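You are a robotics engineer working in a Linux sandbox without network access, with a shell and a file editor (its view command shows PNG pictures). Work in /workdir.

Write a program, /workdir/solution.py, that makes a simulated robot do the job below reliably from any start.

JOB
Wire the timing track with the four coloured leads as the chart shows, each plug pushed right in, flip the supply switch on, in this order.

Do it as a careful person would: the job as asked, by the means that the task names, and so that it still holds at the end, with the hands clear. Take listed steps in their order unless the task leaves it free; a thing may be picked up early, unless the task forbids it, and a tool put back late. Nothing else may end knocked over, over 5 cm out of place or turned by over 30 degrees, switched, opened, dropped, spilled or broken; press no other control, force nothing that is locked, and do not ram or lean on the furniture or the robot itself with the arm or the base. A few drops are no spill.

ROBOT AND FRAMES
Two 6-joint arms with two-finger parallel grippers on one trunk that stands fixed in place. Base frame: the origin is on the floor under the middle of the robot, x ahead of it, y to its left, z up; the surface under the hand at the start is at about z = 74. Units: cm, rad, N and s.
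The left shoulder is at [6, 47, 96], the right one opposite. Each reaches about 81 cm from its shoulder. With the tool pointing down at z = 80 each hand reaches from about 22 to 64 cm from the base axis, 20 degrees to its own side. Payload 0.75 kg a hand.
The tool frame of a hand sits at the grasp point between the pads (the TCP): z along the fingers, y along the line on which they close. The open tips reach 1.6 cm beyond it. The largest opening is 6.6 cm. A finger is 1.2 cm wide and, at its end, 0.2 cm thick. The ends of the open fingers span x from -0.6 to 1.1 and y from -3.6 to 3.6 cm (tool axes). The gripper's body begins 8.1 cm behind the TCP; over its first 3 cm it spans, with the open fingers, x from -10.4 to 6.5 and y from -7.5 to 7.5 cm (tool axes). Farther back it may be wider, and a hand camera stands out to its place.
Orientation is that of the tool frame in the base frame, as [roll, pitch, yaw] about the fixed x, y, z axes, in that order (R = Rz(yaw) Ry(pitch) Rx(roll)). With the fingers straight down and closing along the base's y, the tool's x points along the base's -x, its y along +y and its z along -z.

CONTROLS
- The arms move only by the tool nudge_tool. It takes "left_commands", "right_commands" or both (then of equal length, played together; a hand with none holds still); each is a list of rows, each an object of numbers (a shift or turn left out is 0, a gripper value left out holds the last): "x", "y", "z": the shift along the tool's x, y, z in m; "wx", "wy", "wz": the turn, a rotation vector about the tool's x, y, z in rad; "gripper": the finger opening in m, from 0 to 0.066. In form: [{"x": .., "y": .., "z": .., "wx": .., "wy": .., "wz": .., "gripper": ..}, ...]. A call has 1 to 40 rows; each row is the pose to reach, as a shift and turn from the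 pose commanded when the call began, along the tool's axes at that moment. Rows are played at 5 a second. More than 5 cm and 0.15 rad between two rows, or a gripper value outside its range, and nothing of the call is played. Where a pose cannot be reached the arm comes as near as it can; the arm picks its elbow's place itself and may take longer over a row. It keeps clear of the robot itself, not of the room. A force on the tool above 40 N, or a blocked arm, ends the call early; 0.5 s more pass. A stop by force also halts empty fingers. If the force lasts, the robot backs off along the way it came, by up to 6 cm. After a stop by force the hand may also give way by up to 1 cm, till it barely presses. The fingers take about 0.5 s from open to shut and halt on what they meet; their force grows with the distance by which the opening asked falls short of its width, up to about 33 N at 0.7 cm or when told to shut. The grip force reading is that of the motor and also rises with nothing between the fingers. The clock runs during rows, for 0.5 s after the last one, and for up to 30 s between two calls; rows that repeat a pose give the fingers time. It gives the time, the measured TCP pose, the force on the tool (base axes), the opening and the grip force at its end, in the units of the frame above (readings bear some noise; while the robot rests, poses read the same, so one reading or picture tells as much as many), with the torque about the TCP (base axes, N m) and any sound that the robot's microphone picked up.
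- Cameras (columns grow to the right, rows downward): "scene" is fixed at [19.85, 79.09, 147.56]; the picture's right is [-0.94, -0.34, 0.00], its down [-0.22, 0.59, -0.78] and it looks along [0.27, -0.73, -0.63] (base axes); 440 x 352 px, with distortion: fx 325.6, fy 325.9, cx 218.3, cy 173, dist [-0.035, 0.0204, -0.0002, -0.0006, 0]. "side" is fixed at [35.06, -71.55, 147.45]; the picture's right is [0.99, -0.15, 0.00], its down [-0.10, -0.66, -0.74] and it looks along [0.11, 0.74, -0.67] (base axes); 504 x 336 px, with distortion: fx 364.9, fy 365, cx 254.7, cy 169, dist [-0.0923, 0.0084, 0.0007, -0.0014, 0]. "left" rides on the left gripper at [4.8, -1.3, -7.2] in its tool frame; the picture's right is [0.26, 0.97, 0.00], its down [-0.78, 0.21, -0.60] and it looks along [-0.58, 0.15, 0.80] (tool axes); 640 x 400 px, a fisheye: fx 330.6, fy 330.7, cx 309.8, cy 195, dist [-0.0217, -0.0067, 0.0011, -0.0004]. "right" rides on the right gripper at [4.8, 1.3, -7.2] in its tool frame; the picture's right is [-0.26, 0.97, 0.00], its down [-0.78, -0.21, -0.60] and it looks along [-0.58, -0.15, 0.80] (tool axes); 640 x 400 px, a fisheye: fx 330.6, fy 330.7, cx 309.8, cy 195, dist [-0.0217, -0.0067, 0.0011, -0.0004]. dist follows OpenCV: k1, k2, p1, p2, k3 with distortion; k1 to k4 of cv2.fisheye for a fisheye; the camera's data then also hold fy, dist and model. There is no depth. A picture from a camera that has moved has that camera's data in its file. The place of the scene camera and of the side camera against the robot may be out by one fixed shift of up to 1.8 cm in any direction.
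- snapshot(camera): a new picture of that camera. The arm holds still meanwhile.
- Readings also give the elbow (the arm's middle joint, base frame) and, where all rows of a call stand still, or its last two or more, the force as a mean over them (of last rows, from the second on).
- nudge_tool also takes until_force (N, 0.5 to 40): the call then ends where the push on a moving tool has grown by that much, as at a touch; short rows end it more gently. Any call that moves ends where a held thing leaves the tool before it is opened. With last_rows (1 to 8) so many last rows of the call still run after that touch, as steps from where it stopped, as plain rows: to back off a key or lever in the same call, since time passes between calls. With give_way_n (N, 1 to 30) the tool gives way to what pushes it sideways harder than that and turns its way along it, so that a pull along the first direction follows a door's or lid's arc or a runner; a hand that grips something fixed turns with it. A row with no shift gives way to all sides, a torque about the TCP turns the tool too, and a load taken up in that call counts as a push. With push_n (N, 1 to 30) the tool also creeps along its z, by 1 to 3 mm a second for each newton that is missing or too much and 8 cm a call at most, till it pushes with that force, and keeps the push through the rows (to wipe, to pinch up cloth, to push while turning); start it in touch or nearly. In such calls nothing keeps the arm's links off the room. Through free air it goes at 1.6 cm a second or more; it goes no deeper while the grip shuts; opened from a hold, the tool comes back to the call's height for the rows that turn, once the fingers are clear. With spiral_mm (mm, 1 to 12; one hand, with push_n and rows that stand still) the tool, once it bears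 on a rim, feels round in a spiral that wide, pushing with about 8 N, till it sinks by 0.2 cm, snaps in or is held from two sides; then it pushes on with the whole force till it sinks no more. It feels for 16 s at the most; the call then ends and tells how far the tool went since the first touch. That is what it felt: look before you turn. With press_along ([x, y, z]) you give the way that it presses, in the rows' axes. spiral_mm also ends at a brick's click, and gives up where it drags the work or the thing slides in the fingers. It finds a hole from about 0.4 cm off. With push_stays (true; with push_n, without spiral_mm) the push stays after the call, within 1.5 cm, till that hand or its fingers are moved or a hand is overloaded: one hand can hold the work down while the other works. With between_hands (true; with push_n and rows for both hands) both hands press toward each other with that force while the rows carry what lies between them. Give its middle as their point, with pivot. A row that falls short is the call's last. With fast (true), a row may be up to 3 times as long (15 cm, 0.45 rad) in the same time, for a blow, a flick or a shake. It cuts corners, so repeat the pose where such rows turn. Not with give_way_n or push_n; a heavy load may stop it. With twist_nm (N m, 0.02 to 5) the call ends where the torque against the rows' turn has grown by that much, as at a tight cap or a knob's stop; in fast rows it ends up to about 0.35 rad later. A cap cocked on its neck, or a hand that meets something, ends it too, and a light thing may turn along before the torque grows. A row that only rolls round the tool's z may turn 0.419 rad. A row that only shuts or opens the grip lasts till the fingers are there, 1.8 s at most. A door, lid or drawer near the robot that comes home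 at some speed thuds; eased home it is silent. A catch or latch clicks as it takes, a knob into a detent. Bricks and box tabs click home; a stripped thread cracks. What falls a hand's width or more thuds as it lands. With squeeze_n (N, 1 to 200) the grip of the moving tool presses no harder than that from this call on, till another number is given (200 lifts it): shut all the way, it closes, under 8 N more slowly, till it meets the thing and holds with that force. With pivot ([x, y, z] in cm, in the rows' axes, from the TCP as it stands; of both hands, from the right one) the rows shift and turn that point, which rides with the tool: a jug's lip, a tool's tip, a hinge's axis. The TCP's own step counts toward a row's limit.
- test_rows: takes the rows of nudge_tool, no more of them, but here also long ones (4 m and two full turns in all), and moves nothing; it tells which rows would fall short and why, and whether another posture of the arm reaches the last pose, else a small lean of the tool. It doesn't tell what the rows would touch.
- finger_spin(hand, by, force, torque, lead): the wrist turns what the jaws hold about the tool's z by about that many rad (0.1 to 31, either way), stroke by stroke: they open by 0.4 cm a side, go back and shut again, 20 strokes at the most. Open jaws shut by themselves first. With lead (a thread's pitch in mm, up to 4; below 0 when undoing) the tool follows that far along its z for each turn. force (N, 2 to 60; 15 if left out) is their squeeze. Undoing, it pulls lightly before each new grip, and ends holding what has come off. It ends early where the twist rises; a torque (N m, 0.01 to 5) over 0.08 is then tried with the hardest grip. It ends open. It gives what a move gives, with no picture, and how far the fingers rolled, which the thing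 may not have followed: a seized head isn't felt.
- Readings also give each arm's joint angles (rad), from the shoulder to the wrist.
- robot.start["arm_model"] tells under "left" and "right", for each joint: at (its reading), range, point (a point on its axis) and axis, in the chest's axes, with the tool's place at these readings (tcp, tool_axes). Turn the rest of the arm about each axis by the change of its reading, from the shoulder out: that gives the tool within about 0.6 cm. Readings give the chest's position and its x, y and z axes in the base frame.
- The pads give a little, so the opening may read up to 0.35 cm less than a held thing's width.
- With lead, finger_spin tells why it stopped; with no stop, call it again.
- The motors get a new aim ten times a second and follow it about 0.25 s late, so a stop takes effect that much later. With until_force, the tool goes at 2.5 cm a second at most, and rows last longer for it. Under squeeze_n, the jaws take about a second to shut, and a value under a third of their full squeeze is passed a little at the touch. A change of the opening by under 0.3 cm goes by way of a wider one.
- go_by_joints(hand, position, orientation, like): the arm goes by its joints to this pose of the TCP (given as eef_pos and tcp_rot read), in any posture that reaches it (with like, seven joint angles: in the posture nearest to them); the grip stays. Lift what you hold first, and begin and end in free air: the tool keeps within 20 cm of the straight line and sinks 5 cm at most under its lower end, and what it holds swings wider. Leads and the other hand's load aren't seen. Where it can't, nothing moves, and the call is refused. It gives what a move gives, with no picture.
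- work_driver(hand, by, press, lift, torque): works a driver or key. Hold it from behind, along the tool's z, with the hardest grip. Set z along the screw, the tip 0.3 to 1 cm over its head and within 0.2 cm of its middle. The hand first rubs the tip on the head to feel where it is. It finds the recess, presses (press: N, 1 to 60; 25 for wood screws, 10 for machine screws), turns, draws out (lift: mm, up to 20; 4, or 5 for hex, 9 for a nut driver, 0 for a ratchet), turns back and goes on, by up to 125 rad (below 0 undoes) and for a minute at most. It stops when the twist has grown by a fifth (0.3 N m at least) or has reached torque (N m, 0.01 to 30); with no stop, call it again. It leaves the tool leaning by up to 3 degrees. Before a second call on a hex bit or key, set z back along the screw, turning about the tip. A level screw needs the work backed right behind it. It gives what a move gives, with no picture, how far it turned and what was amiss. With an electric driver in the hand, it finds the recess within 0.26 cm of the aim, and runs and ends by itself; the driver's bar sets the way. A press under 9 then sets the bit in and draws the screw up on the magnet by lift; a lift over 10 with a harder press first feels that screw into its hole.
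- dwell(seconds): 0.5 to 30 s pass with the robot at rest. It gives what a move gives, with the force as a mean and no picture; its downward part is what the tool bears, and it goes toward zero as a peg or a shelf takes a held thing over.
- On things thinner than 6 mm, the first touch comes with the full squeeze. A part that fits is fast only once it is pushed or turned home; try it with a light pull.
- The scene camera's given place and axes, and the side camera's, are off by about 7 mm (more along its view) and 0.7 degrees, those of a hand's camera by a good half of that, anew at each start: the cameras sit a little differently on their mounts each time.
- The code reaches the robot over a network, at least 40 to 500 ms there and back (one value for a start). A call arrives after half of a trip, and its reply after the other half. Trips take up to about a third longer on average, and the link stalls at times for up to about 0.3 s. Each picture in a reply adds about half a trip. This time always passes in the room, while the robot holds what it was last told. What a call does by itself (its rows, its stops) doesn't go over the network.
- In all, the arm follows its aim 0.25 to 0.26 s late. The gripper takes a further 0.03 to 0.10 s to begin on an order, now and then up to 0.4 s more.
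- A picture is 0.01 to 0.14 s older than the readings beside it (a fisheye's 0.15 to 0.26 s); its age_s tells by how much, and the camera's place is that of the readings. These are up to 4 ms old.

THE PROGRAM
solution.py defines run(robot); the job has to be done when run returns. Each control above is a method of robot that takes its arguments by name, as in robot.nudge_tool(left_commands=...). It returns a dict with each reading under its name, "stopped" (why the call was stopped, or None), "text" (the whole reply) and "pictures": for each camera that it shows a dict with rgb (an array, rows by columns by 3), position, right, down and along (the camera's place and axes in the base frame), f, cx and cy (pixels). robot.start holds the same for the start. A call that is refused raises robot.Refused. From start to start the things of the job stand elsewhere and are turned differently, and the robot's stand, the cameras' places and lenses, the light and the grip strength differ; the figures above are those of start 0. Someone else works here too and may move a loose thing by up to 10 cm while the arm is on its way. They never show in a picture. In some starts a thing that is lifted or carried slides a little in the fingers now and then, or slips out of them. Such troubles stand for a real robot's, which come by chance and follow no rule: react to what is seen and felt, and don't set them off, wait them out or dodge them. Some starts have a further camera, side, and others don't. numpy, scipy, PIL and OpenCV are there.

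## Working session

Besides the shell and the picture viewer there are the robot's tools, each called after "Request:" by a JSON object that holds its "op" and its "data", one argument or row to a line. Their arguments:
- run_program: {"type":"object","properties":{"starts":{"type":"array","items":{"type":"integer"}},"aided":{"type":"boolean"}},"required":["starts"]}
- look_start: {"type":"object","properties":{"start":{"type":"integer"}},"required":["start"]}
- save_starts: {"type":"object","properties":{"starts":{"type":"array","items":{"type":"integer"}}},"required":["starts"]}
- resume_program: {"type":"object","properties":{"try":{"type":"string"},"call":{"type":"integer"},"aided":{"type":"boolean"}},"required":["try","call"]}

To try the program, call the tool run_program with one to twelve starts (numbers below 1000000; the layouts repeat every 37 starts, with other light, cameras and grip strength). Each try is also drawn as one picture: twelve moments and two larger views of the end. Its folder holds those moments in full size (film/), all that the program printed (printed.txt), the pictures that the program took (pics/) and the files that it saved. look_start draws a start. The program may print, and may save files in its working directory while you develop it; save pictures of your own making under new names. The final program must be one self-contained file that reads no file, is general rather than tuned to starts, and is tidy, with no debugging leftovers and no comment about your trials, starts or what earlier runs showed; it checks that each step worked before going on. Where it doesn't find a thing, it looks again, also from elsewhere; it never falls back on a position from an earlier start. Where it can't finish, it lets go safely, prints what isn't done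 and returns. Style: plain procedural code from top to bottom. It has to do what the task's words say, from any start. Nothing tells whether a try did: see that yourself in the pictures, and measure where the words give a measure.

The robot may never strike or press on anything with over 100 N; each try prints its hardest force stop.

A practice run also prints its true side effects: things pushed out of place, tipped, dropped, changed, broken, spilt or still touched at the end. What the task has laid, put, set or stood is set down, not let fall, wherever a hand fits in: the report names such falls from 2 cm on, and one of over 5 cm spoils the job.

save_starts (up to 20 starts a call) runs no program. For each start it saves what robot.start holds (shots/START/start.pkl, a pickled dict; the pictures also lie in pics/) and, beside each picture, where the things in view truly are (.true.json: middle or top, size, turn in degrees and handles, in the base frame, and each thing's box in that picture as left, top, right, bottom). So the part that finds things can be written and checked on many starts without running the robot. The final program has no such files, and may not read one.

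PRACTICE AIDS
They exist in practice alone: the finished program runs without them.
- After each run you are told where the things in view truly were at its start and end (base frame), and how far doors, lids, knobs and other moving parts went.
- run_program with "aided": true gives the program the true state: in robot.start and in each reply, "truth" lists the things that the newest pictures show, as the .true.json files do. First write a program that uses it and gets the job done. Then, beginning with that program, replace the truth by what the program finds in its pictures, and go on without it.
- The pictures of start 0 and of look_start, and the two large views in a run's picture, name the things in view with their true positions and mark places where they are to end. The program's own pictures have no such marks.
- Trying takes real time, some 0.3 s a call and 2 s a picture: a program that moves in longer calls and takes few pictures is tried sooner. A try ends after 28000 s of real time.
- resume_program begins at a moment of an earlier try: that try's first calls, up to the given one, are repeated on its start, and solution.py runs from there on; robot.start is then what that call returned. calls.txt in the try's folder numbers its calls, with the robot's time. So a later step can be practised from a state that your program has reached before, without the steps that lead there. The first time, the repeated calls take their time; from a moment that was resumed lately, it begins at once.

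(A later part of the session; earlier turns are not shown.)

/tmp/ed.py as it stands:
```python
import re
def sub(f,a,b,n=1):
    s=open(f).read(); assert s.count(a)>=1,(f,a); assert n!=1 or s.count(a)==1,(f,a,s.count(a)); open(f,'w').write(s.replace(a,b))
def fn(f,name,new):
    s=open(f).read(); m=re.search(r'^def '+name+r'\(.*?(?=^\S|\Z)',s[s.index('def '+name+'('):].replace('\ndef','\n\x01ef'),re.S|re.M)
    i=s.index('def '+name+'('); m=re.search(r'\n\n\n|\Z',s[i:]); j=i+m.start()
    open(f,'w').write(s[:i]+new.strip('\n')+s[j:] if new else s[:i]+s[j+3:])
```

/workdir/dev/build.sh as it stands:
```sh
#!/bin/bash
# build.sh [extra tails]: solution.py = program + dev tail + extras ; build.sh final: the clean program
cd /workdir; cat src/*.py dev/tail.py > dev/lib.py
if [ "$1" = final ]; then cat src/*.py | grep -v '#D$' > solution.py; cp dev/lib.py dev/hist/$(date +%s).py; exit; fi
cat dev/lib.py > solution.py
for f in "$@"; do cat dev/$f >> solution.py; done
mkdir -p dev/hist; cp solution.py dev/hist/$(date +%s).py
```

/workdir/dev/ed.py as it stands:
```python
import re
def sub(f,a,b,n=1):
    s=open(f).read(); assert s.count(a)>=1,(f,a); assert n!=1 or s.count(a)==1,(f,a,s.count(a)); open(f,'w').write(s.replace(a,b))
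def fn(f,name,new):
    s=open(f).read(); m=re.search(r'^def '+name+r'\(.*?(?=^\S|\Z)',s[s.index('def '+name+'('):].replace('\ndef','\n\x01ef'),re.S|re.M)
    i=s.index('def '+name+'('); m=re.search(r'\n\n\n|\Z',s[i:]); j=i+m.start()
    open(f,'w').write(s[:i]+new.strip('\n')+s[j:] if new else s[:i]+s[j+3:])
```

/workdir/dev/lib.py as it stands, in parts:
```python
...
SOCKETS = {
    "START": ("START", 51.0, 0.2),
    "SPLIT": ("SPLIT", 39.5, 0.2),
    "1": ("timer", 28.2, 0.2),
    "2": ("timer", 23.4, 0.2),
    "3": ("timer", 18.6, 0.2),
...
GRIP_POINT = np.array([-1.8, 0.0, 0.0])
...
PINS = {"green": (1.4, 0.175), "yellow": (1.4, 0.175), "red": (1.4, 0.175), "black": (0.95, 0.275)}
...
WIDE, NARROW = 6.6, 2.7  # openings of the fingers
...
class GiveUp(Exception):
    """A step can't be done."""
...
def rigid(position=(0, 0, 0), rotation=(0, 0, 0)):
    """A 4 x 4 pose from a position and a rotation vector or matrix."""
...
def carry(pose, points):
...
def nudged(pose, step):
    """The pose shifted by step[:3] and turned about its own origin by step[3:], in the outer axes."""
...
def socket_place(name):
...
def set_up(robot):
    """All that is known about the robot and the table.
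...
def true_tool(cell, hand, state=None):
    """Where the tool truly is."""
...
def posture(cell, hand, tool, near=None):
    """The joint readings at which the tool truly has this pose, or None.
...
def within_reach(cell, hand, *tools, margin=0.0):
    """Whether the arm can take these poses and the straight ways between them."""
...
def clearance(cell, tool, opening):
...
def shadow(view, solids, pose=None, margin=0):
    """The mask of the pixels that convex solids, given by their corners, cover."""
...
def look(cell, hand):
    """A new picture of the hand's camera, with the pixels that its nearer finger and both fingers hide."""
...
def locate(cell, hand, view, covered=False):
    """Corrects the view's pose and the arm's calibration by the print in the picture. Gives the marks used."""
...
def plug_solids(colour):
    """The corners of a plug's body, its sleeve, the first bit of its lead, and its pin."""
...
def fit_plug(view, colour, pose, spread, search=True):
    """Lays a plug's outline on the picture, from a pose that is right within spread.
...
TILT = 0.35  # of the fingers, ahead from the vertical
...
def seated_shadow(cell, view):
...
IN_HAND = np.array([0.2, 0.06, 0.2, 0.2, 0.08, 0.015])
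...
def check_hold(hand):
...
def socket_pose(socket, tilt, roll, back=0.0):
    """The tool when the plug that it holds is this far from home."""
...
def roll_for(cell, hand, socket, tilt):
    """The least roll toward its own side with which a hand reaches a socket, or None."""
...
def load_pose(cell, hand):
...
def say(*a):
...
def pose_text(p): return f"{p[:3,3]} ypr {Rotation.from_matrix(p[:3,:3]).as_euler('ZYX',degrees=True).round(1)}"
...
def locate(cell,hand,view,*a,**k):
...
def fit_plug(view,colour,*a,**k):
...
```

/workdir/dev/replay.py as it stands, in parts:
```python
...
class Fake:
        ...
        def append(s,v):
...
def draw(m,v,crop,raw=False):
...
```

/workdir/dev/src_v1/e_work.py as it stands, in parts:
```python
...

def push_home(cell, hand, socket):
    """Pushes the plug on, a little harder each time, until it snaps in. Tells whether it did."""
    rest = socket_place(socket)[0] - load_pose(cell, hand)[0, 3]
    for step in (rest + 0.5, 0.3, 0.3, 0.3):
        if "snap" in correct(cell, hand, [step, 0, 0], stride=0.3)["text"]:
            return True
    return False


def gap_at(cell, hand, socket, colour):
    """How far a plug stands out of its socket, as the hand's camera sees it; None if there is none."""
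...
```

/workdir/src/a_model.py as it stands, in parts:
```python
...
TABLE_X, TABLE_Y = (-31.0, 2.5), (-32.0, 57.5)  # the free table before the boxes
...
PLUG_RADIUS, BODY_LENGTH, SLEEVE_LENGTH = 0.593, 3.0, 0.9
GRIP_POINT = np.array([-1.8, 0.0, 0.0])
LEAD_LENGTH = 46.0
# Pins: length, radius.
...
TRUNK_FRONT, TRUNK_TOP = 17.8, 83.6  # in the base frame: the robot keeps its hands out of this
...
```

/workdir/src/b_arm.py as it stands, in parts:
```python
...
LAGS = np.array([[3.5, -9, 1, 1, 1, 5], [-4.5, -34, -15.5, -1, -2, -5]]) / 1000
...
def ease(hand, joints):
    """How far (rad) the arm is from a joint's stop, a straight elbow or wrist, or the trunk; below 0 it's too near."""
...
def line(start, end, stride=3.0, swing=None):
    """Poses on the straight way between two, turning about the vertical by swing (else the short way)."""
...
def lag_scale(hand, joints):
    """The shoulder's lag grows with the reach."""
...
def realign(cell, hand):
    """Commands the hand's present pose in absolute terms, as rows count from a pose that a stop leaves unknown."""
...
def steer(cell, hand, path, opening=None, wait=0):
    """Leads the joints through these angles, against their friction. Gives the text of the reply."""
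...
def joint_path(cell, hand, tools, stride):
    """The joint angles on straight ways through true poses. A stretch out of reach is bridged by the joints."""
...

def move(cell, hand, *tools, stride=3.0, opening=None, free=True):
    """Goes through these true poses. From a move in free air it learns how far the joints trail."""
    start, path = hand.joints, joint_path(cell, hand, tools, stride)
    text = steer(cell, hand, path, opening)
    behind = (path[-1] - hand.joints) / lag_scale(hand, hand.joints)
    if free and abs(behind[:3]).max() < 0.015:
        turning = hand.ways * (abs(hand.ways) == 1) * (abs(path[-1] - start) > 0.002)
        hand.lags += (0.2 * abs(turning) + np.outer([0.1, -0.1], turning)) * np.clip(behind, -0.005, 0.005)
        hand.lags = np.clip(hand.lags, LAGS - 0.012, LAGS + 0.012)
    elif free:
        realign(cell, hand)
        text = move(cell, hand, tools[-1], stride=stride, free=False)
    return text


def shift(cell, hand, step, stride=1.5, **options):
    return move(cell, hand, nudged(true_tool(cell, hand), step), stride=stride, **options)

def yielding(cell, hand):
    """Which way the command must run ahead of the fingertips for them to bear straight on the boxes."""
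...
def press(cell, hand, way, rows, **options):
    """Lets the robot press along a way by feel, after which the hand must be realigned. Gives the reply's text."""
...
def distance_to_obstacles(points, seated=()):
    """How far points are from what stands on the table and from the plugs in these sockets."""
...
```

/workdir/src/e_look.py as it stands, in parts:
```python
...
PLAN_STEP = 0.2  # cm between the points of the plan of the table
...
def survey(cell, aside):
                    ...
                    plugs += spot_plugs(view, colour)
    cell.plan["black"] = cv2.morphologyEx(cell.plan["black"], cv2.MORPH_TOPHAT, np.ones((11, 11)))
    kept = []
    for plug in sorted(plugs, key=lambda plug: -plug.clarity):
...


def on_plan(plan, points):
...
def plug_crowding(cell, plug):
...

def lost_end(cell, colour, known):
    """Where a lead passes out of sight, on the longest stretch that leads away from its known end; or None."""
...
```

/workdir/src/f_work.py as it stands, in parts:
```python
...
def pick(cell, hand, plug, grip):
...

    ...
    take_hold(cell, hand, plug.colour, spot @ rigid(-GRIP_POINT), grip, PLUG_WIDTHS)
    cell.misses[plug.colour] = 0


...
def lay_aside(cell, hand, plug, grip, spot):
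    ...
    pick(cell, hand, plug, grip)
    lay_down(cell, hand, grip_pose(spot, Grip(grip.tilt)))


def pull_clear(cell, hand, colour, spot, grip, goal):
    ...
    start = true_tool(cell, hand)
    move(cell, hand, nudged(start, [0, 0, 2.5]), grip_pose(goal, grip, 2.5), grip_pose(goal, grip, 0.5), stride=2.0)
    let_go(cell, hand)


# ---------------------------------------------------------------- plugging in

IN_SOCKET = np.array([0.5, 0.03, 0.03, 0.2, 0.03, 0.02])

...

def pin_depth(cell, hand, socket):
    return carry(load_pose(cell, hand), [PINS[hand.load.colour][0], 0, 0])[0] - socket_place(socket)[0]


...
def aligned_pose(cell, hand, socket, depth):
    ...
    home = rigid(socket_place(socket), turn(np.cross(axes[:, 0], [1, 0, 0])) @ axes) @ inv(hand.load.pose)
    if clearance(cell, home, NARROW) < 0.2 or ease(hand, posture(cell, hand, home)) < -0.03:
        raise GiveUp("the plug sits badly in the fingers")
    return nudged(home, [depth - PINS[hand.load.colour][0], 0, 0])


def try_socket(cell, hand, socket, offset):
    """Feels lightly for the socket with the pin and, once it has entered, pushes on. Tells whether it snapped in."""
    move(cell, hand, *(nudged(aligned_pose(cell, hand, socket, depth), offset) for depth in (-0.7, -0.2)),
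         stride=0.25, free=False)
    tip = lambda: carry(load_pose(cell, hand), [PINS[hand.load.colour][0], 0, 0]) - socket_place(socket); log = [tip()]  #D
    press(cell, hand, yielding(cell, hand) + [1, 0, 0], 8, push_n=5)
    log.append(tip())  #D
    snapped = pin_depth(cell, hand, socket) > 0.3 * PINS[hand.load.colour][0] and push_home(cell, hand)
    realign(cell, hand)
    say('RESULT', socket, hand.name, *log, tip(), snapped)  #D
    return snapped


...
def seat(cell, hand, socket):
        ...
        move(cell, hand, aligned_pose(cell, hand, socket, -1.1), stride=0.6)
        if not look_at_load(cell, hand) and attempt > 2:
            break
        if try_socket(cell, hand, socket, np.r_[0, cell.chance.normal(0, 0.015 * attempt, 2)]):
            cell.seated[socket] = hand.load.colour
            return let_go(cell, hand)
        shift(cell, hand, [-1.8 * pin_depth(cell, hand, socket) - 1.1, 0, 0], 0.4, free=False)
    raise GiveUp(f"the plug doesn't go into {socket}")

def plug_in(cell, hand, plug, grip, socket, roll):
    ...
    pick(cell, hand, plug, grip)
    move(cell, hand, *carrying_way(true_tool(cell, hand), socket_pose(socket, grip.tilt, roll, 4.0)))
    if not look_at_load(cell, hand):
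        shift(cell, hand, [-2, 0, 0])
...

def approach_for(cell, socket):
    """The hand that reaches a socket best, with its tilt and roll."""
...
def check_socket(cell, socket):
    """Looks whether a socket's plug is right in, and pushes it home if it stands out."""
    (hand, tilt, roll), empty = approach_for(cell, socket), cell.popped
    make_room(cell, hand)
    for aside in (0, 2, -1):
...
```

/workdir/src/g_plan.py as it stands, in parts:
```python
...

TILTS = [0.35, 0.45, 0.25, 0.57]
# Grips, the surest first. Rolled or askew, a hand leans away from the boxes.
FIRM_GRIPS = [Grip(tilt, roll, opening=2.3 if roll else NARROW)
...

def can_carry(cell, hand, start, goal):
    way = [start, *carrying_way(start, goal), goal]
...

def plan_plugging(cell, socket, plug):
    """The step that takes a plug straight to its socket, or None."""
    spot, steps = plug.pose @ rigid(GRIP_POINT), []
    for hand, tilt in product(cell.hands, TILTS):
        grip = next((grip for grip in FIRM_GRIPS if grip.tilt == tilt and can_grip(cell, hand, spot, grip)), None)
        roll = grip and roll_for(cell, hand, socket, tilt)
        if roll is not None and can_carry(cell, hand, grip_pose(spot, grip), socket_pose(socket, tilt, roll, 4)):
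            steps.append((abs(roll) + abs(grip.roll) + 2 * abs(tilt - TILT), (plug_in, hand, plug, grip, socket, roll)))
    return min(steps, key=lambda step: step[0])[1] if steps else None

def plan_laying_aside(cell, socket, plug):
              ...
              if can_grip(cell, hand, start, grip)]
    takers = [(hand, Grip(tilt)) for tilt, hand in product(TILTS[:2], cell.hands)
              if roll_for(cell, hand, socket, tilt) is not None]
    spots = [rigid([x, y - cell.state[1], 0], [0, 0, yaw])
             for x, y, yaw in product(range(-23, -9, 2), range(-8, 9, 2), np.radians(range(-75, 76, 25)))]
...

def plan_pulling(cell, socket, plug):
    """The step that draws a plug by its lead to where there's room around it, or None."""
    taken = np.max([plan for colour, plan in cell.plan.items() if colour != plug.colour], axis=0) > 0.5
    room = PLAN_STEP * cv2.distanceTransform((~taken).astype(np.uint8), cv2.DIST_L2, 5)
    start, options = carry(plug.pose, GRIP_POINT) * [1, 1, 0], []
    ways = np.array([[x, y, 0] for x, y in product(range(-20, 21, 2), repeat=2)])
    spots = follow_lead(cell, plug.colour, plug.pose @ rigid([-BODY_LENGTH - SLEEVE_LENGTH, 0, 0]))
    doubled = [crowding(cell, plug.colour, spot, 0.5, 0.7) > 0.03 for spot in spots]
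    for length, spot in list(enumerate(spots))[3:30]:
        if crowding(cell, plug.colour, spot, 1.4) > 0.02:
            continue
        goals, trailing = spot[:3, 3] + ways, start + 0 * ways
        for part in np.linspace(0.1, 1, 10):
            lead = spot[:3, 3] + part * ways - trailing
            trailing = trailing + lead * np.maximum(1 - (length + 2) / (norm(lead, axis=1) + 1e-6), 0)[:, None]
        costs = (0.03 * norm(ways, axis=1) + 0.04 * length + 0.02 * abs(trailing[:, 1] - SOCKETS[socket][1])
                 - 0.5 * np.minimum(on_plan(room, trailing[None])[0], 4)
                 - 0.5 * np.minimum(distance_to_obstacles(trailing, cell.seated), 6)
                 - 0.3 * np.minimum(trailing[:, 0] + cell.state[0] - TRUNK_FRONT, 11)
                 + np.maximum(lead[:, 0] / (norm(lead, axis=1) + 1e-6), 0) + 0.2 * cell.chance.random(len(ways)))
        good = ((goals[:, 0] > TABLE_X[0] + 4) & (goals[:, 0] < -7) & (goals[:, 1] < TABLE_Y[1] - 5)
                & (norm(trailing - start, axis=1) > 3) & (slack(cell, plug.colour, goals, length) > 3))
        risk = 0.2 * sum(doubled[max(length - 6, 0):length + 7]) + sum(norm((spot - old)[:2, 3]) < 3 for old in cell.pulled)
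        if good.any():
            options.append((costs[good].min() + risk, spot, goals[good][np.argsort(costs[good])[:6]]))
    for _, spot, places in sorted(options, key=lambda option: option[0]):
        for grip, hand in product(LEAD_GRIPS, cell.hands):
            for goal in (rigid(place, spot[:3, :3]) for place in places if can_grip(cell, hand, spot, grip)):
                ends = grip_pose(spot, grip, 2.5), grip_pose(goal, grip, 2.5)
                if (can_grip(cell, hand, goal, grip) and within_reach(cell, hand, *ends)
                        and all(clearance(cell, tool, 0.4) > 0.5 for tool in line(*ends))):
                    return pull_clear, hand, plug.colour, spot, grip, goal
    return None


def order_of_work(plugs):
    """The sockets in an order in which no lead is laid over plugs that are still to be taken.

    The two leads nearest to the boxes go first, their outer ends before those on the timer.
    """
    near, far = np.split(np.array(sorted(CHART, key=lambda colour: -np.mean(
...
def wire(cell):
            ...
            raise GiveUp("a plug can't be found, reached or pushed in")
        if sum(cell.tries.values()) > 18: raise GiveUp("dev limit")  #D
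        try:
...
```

View /workdir/view/a.png

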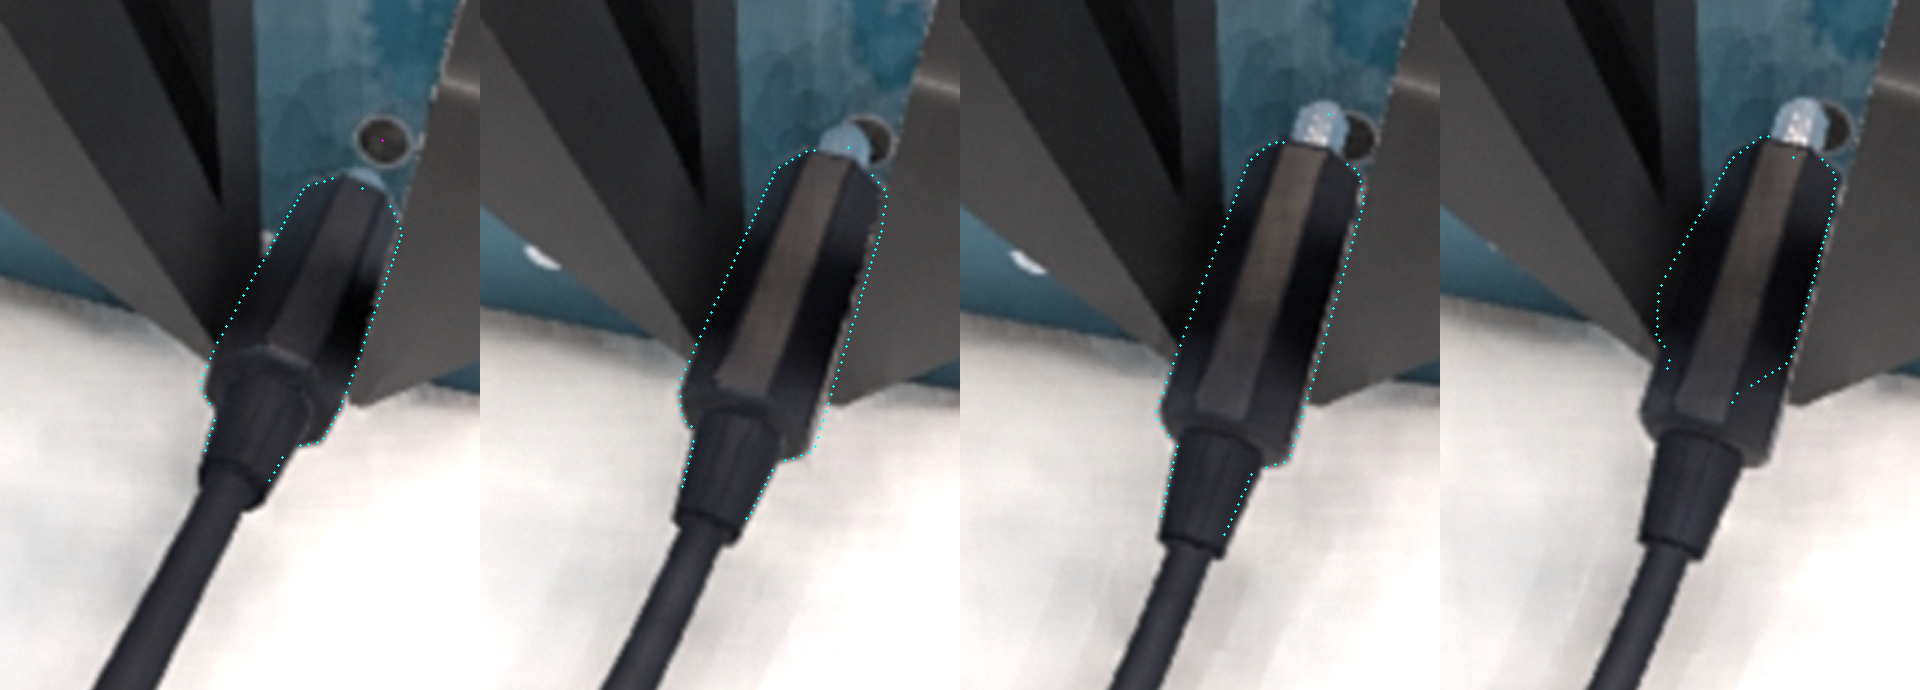

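```bash
cd /workdir/src; python3 - <<'E'
import sys; sys.path.insert(0,'/workdir/dev')
from ed import *
fn('f_work.py','roll_for','''def roll_for(cell, hand, socket, tilt):
    """The least roll toward its own side with which a hand reaches a socket with the elbow well bent, or None."""
    for roll in -hand.side * np.radians([0, 8, 16, 24, 32, 40]):
        ahead, home, before = (socket_pose(socket, tilt, roll, back) for back in (-1.5, 0, 5))
        if (clearance(cell, home, NARROW) > 0.7 and within_reach(cell, hand, ahead, home, before, margin=0.02)
                and posture(cell, hand, home)[2] > 1.05):
            return roll
    return None
''')
fn('f_work.py','look_at_load','''def fit_held_plug(view, tool, load):
    """Lays the outline of a plug in the fingers on the picture: as it sat, or else as it may have slid and tipped."""
    def fit(pose, slide=(0, 0, 0), tip=0.0, flat=False):
        roll, pitch = np.arctan2(-pose[1, 2], pose[1, 1]), np.arctan2(-pose[2, 0], pose[0, 0])
        between_pads = (rigid(carry(pose, GRIP_POINT + slide) * [1, 0, 1], [0, pitch + tip, 0])
                        @ rigid(-GRIP_POINT, [0 if flat else roll, 0, 0]))
        pose, match = fit_plug(view, load.colour, tool @ between_pads, IN_HAND)
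        return inv(tool) @ pose, match

    pose, match = fit(load.pose)
    if match > 0.8:
        return pose, match
    others = [fit(load.pose, [x, 0, z], tip, flat=True)
              for x, z, tip in product((-0.5, 0, 0.5), (-0.2, 0.3), (-0.4, -0.2, 0, 0.2))]
    others = [fit(other) for other, _ in sorted(others, key=lambda other: -other[1])[:6]]
    other, better = max(others, key=lambda other: other[1])
    return (other, better) if better > match + 0.1 else (pose, match)


def look_at_load(cell, hand):
    """Sees how the plug sits in the fingers, and where the hand is before the boxes. Tells whether it saw the plug."""
    check_hold(hand)
    view, load, tool = look(cell, hand), hand.load, true_tool(cell, hand)
    pose, match = fit_held_plug(view, tool, load)
    if match > 0.55:
        load.pose = pose
    covered = shadow(view, [carry(tool @ load.pose, part) for part in plug_solids(load.colour)], margin=2)
    locate(cell, hand, view, covered | seated_shadow(cell, view))
    say('load', pose_text(rigid(rotation=[0, np.pi, 0]) @ load.pose), match, 'at', pose_text(load_pose(cell, hand)))  #D
    view.fits = [(load.colour, inv(hand.mount) @ load.pose, match)]  #D
    return match > 0.55
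''')
E
cd ..; dev/build.sh; cat > /tmp/t.py <<'E'
import sys,pickle,glob; sys.path.insert(0,'/workdir/dev')
import lib; from lib import *
from replay import draw,mont
ims=[]
for v,mount in pickle.load(open('/tmp/v.pkl','rb')):
    tool=v.pose@inv(mount); base=rigid(rotation=[0,-np.pi,0])@rigid([1.27,0,-1.79],Rotation.from_euler('ZYX',[0,22.9,15.5],degrees=True).as_matrix())
    t=time.time(); pose,match=fit_held_plug(v,tool,SimpleNamespace(colour='black',pose=base))
    print(v.number,pose_text(rigid(rotation=[0,np.pi,0])@pose),'%.2f'%match,time.time()-t)
    v.fits=[('black',inv(mount)@pose,match)]; ims.append(draw(lib,v,(220,130,160,230,2)))
cv2.imwrite('/workdir/view/a.png',np.hstack(ims)[...,::-1])
L=pickle.load(open('/workdir/runs/023_start79/log.pkl','rb'))
cell=set_up(SimpleNamespace(start=L[0][2]))
for o in ((55,-13),(55,-8),(50,-23),(50,-18),(50,-13)):
    cell.state[:3]=*o,74
    for s in SOCKETS:
        cell.seated={k:1 for k in SOCKETS if k!=s}
        print(o[0] if s=='START' else '',s,*[','.join('-' if r is None else '%d'%abs(np.degrees(r)+.01*np.sign(r)) for r in [roll_for(cell,h,s,t) for t in (.35,.57)]) for h in cell.hands],end=' |')
    print()
E
GAIN=1.5 python3 /tmp/t.py
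```

```text
212 [ 1.27  0.02 -1.8 ] ypr [ 0.2 22.8 15.4] 0.79 1.1426019668579102
220 [ 1.28 -0.   -1.28] ypr [-0.   9.2  4.2] 0.93 1.156332015991211
228 [ 1.16 -0.01 -0.88] ypr [ 1.1  3.9 -0.1] 0.86 1.1253292560577393
236 [ 1.16 -0.01 -0.83] ypr [0.9 1.8 0.2] 0.82 1.118746042251587
55 START 0,40 -,- | SPLIT 0,0 -,- | 1 0,0 -,- | 2 0,0 -,- | 3 16,0 -,- | DC IN -,16 32,24 | DC OUT -,- 0,0 | FINISH -,- 0,0 |
55 START 0,16 -,- | SPLIT 0,0 -,- | 1 0,0 -,- | 2 0,0 -,- | 3 0,0 -,- | DC IN 16,0 -,- | DC OUT -,- 8,0 | FINISH -,- 0,0 |
50 START 0,0 -,- | SPLIT 0,0 -,- | 1 0,0 -,24 | 2 16,8 16,8 | 3 -,24 8,0 | DC IN -,- 0,0 | DC OUT -,- 0,0 | FINISH -,- 0,- |
50 START 0,0 -,- | SPLIT 0,0 -,- | 1 0,0 -,- | 2 0,0 -,24 | 3 16,8 16,8 | DC IN -,24 8,0 | DC OUT -,- 0,0 | FINISH -,- 0,0 |
50 START 0,- -,- | SPLIT 0,0 -,- | 1 0,0 -,- | 2 0,0 -,- | 3 0,0 -,24 | DC IN 16,8 16,8 | DC OUT -,- 0,0 | FINISH -,- 0,0 |
```

View /workdir/view/a.png

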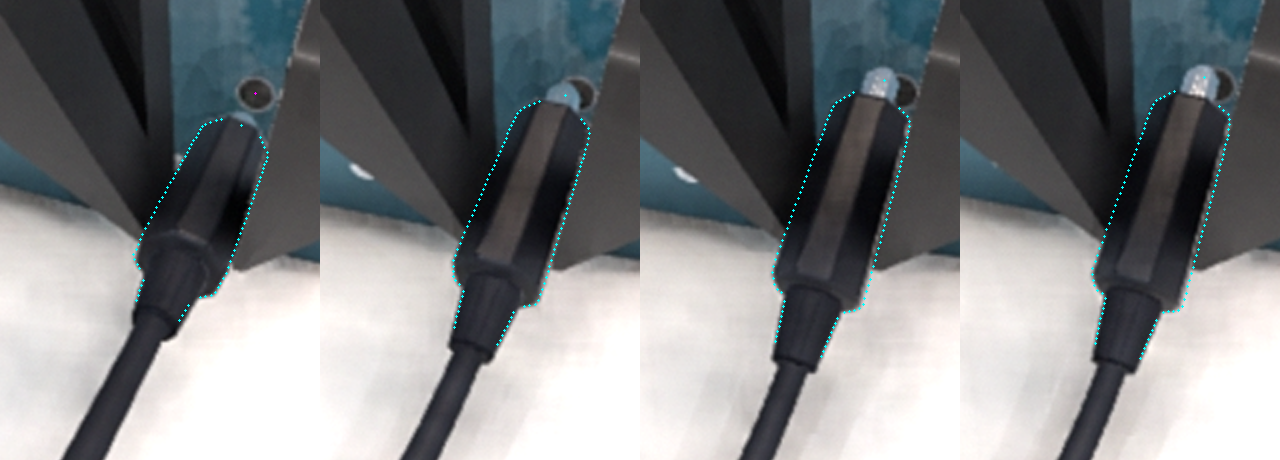

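```bash
cd /workdir/src; python3 - <<'E'
import sys; sys.path.insert(0,'/workdir/dev')
from ed import *
fn('f_work.py','roll_for','''def approaches(cell, socket):
    """The hands that reach a socket, each with a tilt and a roll toward its own side, the easiest first.

    Tilt and roll keep the elbow bent, without which a push goes astray.
    """
    ways = []
    for hand, tilt in product(cell.hands, TILTS):
        for roll in -hand.side * np.radians([0, 8, 16, 24, 32]):
            ahead, home, before = (socket_pose(socket, tilt, roll, back) for back in (-1.5, 0, 5))
            if clearance(cell, home, NARROW) > 0.7 and within_reach(cell, hand, ahead, home, before, margin=0.02):
                elbow = posture(cell, hand, home)[2]
                if elbow > 0.88:
                    ways.append((abs(roll) + 2 * abs(tilt - TILT) + 4 * max(1.1 - elbow, 0), (hand, tilt, roll)))
                if elbow > 1.1:
                    break
    return [way for _, way in sorted(ways, key=lambda way: way[0])]
''')
fn('f_work.py','approach_for','')
sub('f_work.py','''    (hand, tilt, roll), empty = approach_for(cell, socket), cell.popped
''','''    ways = approaches(cell, socket)
    if not ways:
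        raise GiveUp(f"no hand reaches {socket}")
    (hand, tilt, roll), empty = ways[0], cell.popped
''')
sub('g_plan.py','''TILTS = [0.35, 0.45, 0.25, 0.57]
''','')
sub('f_work.py','''IN_SOCKET = np.array''','''TILTS = [0.35, 0.45, 0.25, 0.57]
IN_SOCKET = np.array''')
fn('g_plan.py','plan_plugging','''def plan_plugging(cell, socket, plug):
    """The step that takes a plug straight to its socket, or None."""
    spot, steps = plug.pose @ rigid(GRIP_POINT), []
    for rank, (hand, tilt, roll) in enumerate(approaches(cell, socket)):
        grip = next((grip for grip in FIRM_GRIPS if grip.tilt == tilt and can_grip(cell, hand, spot, grip)), None)
        if grip and can_carry(cell, hand, grip_pose(spot, grip), socket_pose(socket, tilt, roll, 4)):
            steps.append((0.09 * rank + abs(grip.roll), (plug_in, hand, plug, grip, socket, roll)))
    return min(steps, key=lambda step: step[0])[1] if steps else None
''')
sub('g_plan.py','''    takers = [(hand, Grip(tilt)) for tilt, hand in product(TILTS[:2], cell.hands)
              if roll_for(cell, hand, socket, tilt) is not None]
''','''    takers = [(hand, Grip(tilt)) for hand, tilt, _ in approaches(cell, socket)[:3]]
''')
sub('f_work.py','''    if clearance(cell, home, NARROW) < 0.2 or ease(hand, posture(cell, hand, home)) < -0.03:
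''','''    joints = posture(cell, hand, home)
    if clearance(cell, home, NARROW) < 0.2 or ease(hand, joints) < -0.03 or joints[2] < 0.75:
''')
fn('f_work.py','pin_depth','''def pin_place(cell, hand, socket):
    """Where the tip of the held plug's pin is, from the mouth of a socket."""
    return carry(load_pose(cell, hand), [PINS[hand.load.colour][0], 0, 0]) - socket_place(socket)
''')
fn('f_work.py','try_socket','''def try_socket(cell, hand, socket, offset):
    """Feels lightly for the socket with the pin and, once it has entered, pushes on. Tells whether it snapped in."""
    move(cell, hand, *(nudged(aligned_pose(cell, hand, socket, depth), offset) for depth in (-0.7, -0.2)),
         stride=0.25, free=False)
    log = [pin_place(cell, hand, socket)]  #D
    press(cell, hand, yielding(cell, hand) + [1, 0, 0], 8, push_n=5)
    log.append(pin_place(cell, hand, socket))  #D
    snapped = push_home(cell, hand, socket)
    say('RESULT', socket, hand.name, *log, pin_place(cell, hand, socket), snapped)  #D
    return snapped
''')
fn('f_work.py','push_home','''def push_home(cell, hand, socket):
    """Pushes on the held plug for as long as its pin is in the socket. Tells whether it snapped in."""
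    snapped = False
    for force in (11, 15):
        depth, *aside = pin_place(cell, hand, socket)
        if not snapped and depth > 0.3 * PINS[hand.load.colour][0] and norm(aside) < 0.27:
            snapped = "snap" in press(cell, hand, np.array([1, 0, 0]), 3, push_n=force, spiral_mm=1)
    realign(cell, hand)
    return snapped
''')
sub('f_work.py','''        if not look_at_load(cell, hand) and attempt > 2:
            break
''','''        if not look_at_load(cell, hand) and attempt:
            break
''')
sub('f_work.py','-1.8 * pin_depth(cell, hand, socket) - 1.1','-1.8 * pin_place(cell, hand, socket)[0] - 1.1')
sub('f_work.py','''            push_home(cell, hand)
            realign(cell, hand)
''','''            push_home(cell, hand, socket)
''')
fn('b_arm.py','move','''def move(cell, hand, *tools, stride=3.0, opening=None, free=True):
    """Goes through these true poses. In free air it learns how far the joints trail, and checks that it got there."""
    start, path = hand.joints, joint_path(cell, hand, tools, stride)
    text = steer(cell, hand, path, opening)
    behind = (path[-1] - hand.joints) / lag_scale(hand, hand.joints)
    if free and abs(behind[:3]).max() < 0.015:
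        turning = hand.ways * (abs(hand.ways) == 1) * (abs(path[-1] - start) > 0.002)
        hand.lags += (0.2 * abs(turning) + np.outer([0.1, -0.1], turning)) * np.clip(behind, -0.005, 0.005)
        hand.lags = np.clip(hand.lags, LAGS - 0.012, LAGS + 0.012)
    elif free:
        realign(cell, hand)
        if norm((true_tool(cell, hand) - tools[-1])[:3, 3]) < 2.5:
            text = move(cell, hand, tools[-1], stride=stride, free=False)
        if norm((true_tool(cell, hand) - tools[-1])[:3, 3]) > 1.3:
            raise GiveUp(f"the {hand.name} hand is held back")
    return text
''')
sub('f_work.py','''    cell.misses[plug.colour] = 0
''','')
sub('f_work.py','''    move(cell, hand, *carrying_way(true_tool(cell, hand), socket_pose(socket, grip.tilt, roll, 4.0)))
''','''    cell.misses[plug.colour] += 2
    move(cell, hand, *carrying_way(true_tool(cell, hand), socket_pose(socket, grip.tilt, roll, 4.0)))
    cell.misses[plug.colour] = 0
''')
sub('f_work.py','''    lay_down(cell, hand, grip_pose(spot, Grip(grip.tilt)))
''','''    lay_down(cell, hand, grip_pose(spot, Grip(grip.tilt)))
    cell.misses[plug.colour] = 0
''')
sub('f_work.py','''grip_pose(goal, grip, 0.5), stride=2.0)
    let_go(cell, hand)
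''','''grip_pose(goal, grip, 0.5), stride=2.0)
    let_go(cell, hand)
    cell.misses[colour] = 0
''')
E
grep -n "misses" *.py
```

```text
b_arm.py:17:                           unchecked=[], popped=False, tries=Counter(), misses=Counter(), pulled=[], stops=0,
c_see.py:94:        misses = ((found - pixels) * normals).sum(1)
c_see.py:97:        trust = weights / (tolerance ** 2 * (1 + (misses / tolerance) ** 2 / 2) ** 2)
c_see.py:99:        guess = guess + np.linalg.solve(information, jacobian.T @ (trust * misses) - guess / spread ** 2)
c_see.py:100:    return guess, misses
c_see.py:128:        step, misses = fit_edges(pixels_at, step, spread, pixels + away[:, None] * normals, normals,
c_see.py:130:    if np.mean((steepness > 6) & (abs(misses) < 0.8)) < 0.75:
d_plugs.py:89:        step, misses = fit_edges(lambda guess: project(view, carry(pose_at(guess), points)), step, spread,
d_plugs.py:91:    return pose_at(step), np.mean((steepness > faint) & (abs(misses) < 1.0))
f_work.py:86:    cell.misses[plug.colour] += 1
f_work.py:131:    cell.misses[plug.colour] = 0
f_work.py:142:    cell.misses[colour] = 0
f_work.py:267:    cell.misses[plug.colour] += 2
f_work.py:269:    cell.misses[plug.colour] = 0
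g_plan.py:117:            hard = 1.5 * (plug_crowding(cell, plug) > 0.03) + 0.2 * cell.misses[colour]
```

```bash
cd /workdir/src; python3 - <<'E'
import sys; sys.path.insert(0,'/workdir/dev')
from ed import *
fn('g_plan.py','plan_pulling','''def plan_pulling(cell, socket, plug):
    """The step that draws a plug by its lead to where there's room around it, and out from under others; or None."""
    taken = np.max([plan for colour, plan in cell.plan.items() if colour != plug.colour], axis=0) > 0.5
    room = PLAN_STEP * cv2.distanceTransform((~taken).astype(np.uint8), cv2.DIST_L2, 5)
    start, options = carry(plug.pose, GRIP_POINT) * [1, 1, 0], []
    ways = np.array([[x, y, 0] for x, y in product(range(-20, 21, 2), repeat=2)])
    spots, crossings = trace_from(cell, plug)
    to_pass = max([crossing + 7 for crossing in crossings if crossing < HOOKING_LENGTH], default=0)
    for length, spot in list(enumerate(spots))[3:30]:
        if crowding(cell, plug.colour, spot, 1.4) > 0.02:
            continue
        goals, trailing = spot[:3, 3] + ways, start + 0 * ways
        for part in np.linspace(0.1, 1, 10):
            lead = spot[:3, 3] + part * ways - trailing
            span = norm(lead, axis=1)[:, None] + 1e-6
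            trailing = trailing + lead * np.maximum(1 - (length + 2) / span, 0)
        drawn = norm(trailing - start, axis=1)
        rooms = on_plan(room, trailing + lead / span * np.arange(10)[:, None, None])
        costs = (0.03 * norm(ways, axis=1) + 0.02 * abs(trailing[:, 1] - SOCKETS[socket][1])
                 + 0.15 * np.maximum(to_pass - drawn, 0) + hooks(spots, crossings, length, ways)
                 - 0.5 * np.minimum(rooms[0], 4) - 0.5 * np.minimum(rooms.min(0), 1.5)
                 - 0.5 * np.minimum(distance_to_obstacles(trailing, cell.seated), 6)
                 - 0.3 * np.minimum(trailing[:, 0] + cell.state[0] - TRUNK_FRONT, 11)
                 + np.maximum((lead / span)[:, 0], 0) + 0.2 * cell.chance.random(len(ways)))
        good = ((goals[:, 0] > TABLE_X[0] + 4) & (goals[:, 0] < -7) & (goals[:, 1] < TABLE_Y[1] - 5)
                & (drawn > 3) & (slack(cell, plug.colour, goals, length) > 4))
        risk = (0.04 * length + 0.15 * sum(abs(crossing - length) < 7 for crossing in crossings)
                + sum(norm((spot - tried)[:2, 3]) < 3 for tried in cell.pulled))
        if good.any():
            options.append((costs[good].min() + risk, spot, goals[good][np.argsort(costs[good])[:6]]))
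    for _, spot, places in sorted(options, key=lambda option: option[0]):
        for grip, hand in product(LEAD_GRIPS, cell.hands):
            for place in places if can_grip(cell, hand, spot, grip) else []:
                goal = rigid(place, spot[:3, :3])
                ends = grip_pose(spot, grip, 2.5), grip_pose(goal, grip, 2.5)
                if (can_grip(cell, hand, goal, grip) and within_reach(cell, hand, *ends)
                        and all(clearance(cell, tool, 0.4) > 0.5 for tool in line(*ends))):
                    return pull_clear, hand, plug.colour, spot, grip, goal
    return None
''')
sub('g_plan.py','''def can_carry(''','''def hooks(spots, crossings, held, ways):
    """Whether a lead, held at this one of its spots and carried these ways, would hook one that crosses it."""
    places = np.reshape([(spots[crossing] - spots[held])[:3, 3] for crossing in crossings
                         if held <= crossing < held + HOOKING_LENGTH], (-1, 3)) - spots[held][:3, 0]
    return (ways @ places.T > (places ** 2).sum(1)).any(-1)


def can_carry(''')
sub('g_plan.py','''# Grips, the surest first.''','''HOOKING_LENGTH = 11  # cm behind the fingers, within which a lead takes along what lies across it
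# Grips, the surest first.''')
sub('g_plan.py','''            hard = 1.5 * (plug_crowding(cell, plug) > 0.03) + 0.2 * cell.misses[colour]
''','''            way = socket_place(socket) - [10, 0, 0] - plug.pose[:3, 3]
            hard = (1.5 * (plug_crowding(cell, plug) > 0.03) + 0.8 * hooks(*trace_from(cell, plug), 0, way)
                    + 0.2 * cell.misses[colour])
''')
sub('e_look.py','''def lost_end(''','''def trace_from(cell, plug):
    """The spots along a plug's lead, and the numbers of those at which it meets another."""
    spots = follow_lead(cell, plug.colour, plug.pose @ rigid([-BODY_LENGTH - SLEEVE_LENGTH, 0, 0]))
    return spots, [number for number, spot in enumerate(spots) if crowding(cell, plug.colour, spot, 0.5, 0.7) > 0.04]


def lost_end(''')
sub('a_model.py','LEAD_LENGTH = 46.0','LEAD_LENGTH = 45.3')
E
cd ..; dev/build.sh; python3 dev/names.py; cd dev; python3 loose.py 023_start110 2>&1 | cut -c1-200 | head -30
```

```text
unused []
22 b[-9. 32.]0.01 r[-21. -12.]0.00 r[-16.  40.]0.00 y[-28. -18.]0.00 b[-15. -19.]0.00 y[-30.  35.]0.16 g[-2. 46.]0.00 g[-13.  -5.]0.08
 22 STEP START plug_in left [ 0.35 -0.2   0.    2.3   0.  ] START -0.0
   t 0.5 0.6
52 b[-9. 32.]0.00 r[-16.  41.]0.00 y[-28. -18.]0.00 g[-13.   7.]0.10 r[-21. -12.]0.00 b[-15. -19.]0.00 y[-30.  35.]0.18
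 52 STEP DC OUT plug_in right [0.35 0.   0.   2.7  0.  ] DC OUT 0.0
   t 0.5 0.7
82 b[-8. 33.]0.00 r[-21. -11.]0.00 r[-16.  41.]0.00 y[-28. -18.]0.00 g[-13.   8.]0.00 y[-30.  35.]0.20
 82 STEP 1 plug_in left [0.35 0.   0.   2.7  0.  ] 1 -0.0
   t 0.5 0.6
111 b[-9. 33.]0.00 y[-28. -18.]0.00 r[-21. -11.]0.00 r[-20.  42.]0.03 y[-30.  35.]0.16
111 STEP DC IN pull_clear left [-16.29  20.63   0.2 ] ypr [74.1  0.   0. ] [0.1  0.   0.   2.   0.08] [-20.29   8.63   0.2 ] ypr [74.1  0.   0. ]
   t 0.4 0.2
144 r[-21. -11.]0.00 y[-28. -18.]0.00 r[-20.  41.]0.00 y[-30.  35.]0.16 b[-8. 33.]0.01
144 STEP FINISH plug_in right [0.35 0.   0.   2.7  0.  ] FINISH 0.0
   t 0.4 0.6
177 y[-28. -18.]0.00 r[-20.  42.]0.00 r[-21. -11.]0.00 b[-9. 32.]0.02 y[-30.  35.]0.17 b[ 1. 32.]0.00
177 STEP DC IN pull_clear right [-16.49  16.19   0.2 ] ypr [57.9  0.   0. ] [0.1  0.   0.   2.   0.08] [-14.49  -1.81   0.2 ] ypr [57.9  0.   0. ]
   t 0.4 0.3
199 r[-20.  41.]0.00 y[-28. -18.]0.00 r[-21. -11.]0.05 b[-10.  18.]0.02 y[-30.  35.]0.20
199 STEP DC IN plug_in left [0.35 0.   0.   2.7  0.  ] DC IN -0.2792526803190927
   t 0.4 1.1
254 r[-20.  41.]0.00 b[-9. 17.]0.00 y[-28. -18.]0.00 r[-21. -11.]0.00 y[-30.  35.]0.17 b[ 1. 32.]0.00
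254 STEP DC IN plug_in left [0.35 0.   0.   2.7  0.  ] DC IN -0.2792526803190927
   t 0.4 1.0
275 r[-20.  41.]0.00 b[-9. 10.]0.00 r[-21. -11.]0.00 y[-28. -18.]0.00 y[-30.  35.]0.18
275 STEP DC IN plug_in left [0.35 0.   0.   2.7  0.  ] DC IN -0.2792526803190927
   t 0.4 1.0
296 r[-21. -11.]0.00 b[-10.  14.]0.00 y[-28. -18.]0.00 r[-20.  42.]0.03 y[-30.  35.]0.18
296 STEP DC IN lay_aside left [0.35 0.   0.   2.7  0.  ] [-11.    10.45   0.  ] ypr [0. 0. 0.]
   t 0.4 0.7
```

```bash
cd /workdir/src; python3 - <<'E'
import sys; sys.path.insert(0,'/workdir/dev')
from ed import *
sub('e_look.py','''    cell.plan["black"] = cv2.morphologyEx(cell.plan["black"], cv2.MORPH_TOPHAT, np.ones((11, 11)))
''','''    dark = np.pad(cell.plan["black"], 11, "edge")
    cell.plan["black"] = cv2.morphologyEx(dark, cv2.MORPH_TOPHAT, np.ones((11, 11)))[11:-11, 11:-11]
''')
sub('g_plan.py','> 18: raise','> 22: raise')
E
cd ..; dev/build.sh; python3 dev/names.py; cat > dev/ok.py <<'E'
E
rm dev/ok.py; ls runs/023_start79/film | head -30; cat runs/023_start79/printed.txt
```

```text
unused []
00_0s.png
01_24s.png
02_49s.png
03_66s.png
04_95s.png
05_123s.png
06_160s.png
07_203s.png
08_251s.png
09_296s.png
10_366s.png
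11_458s.png
```

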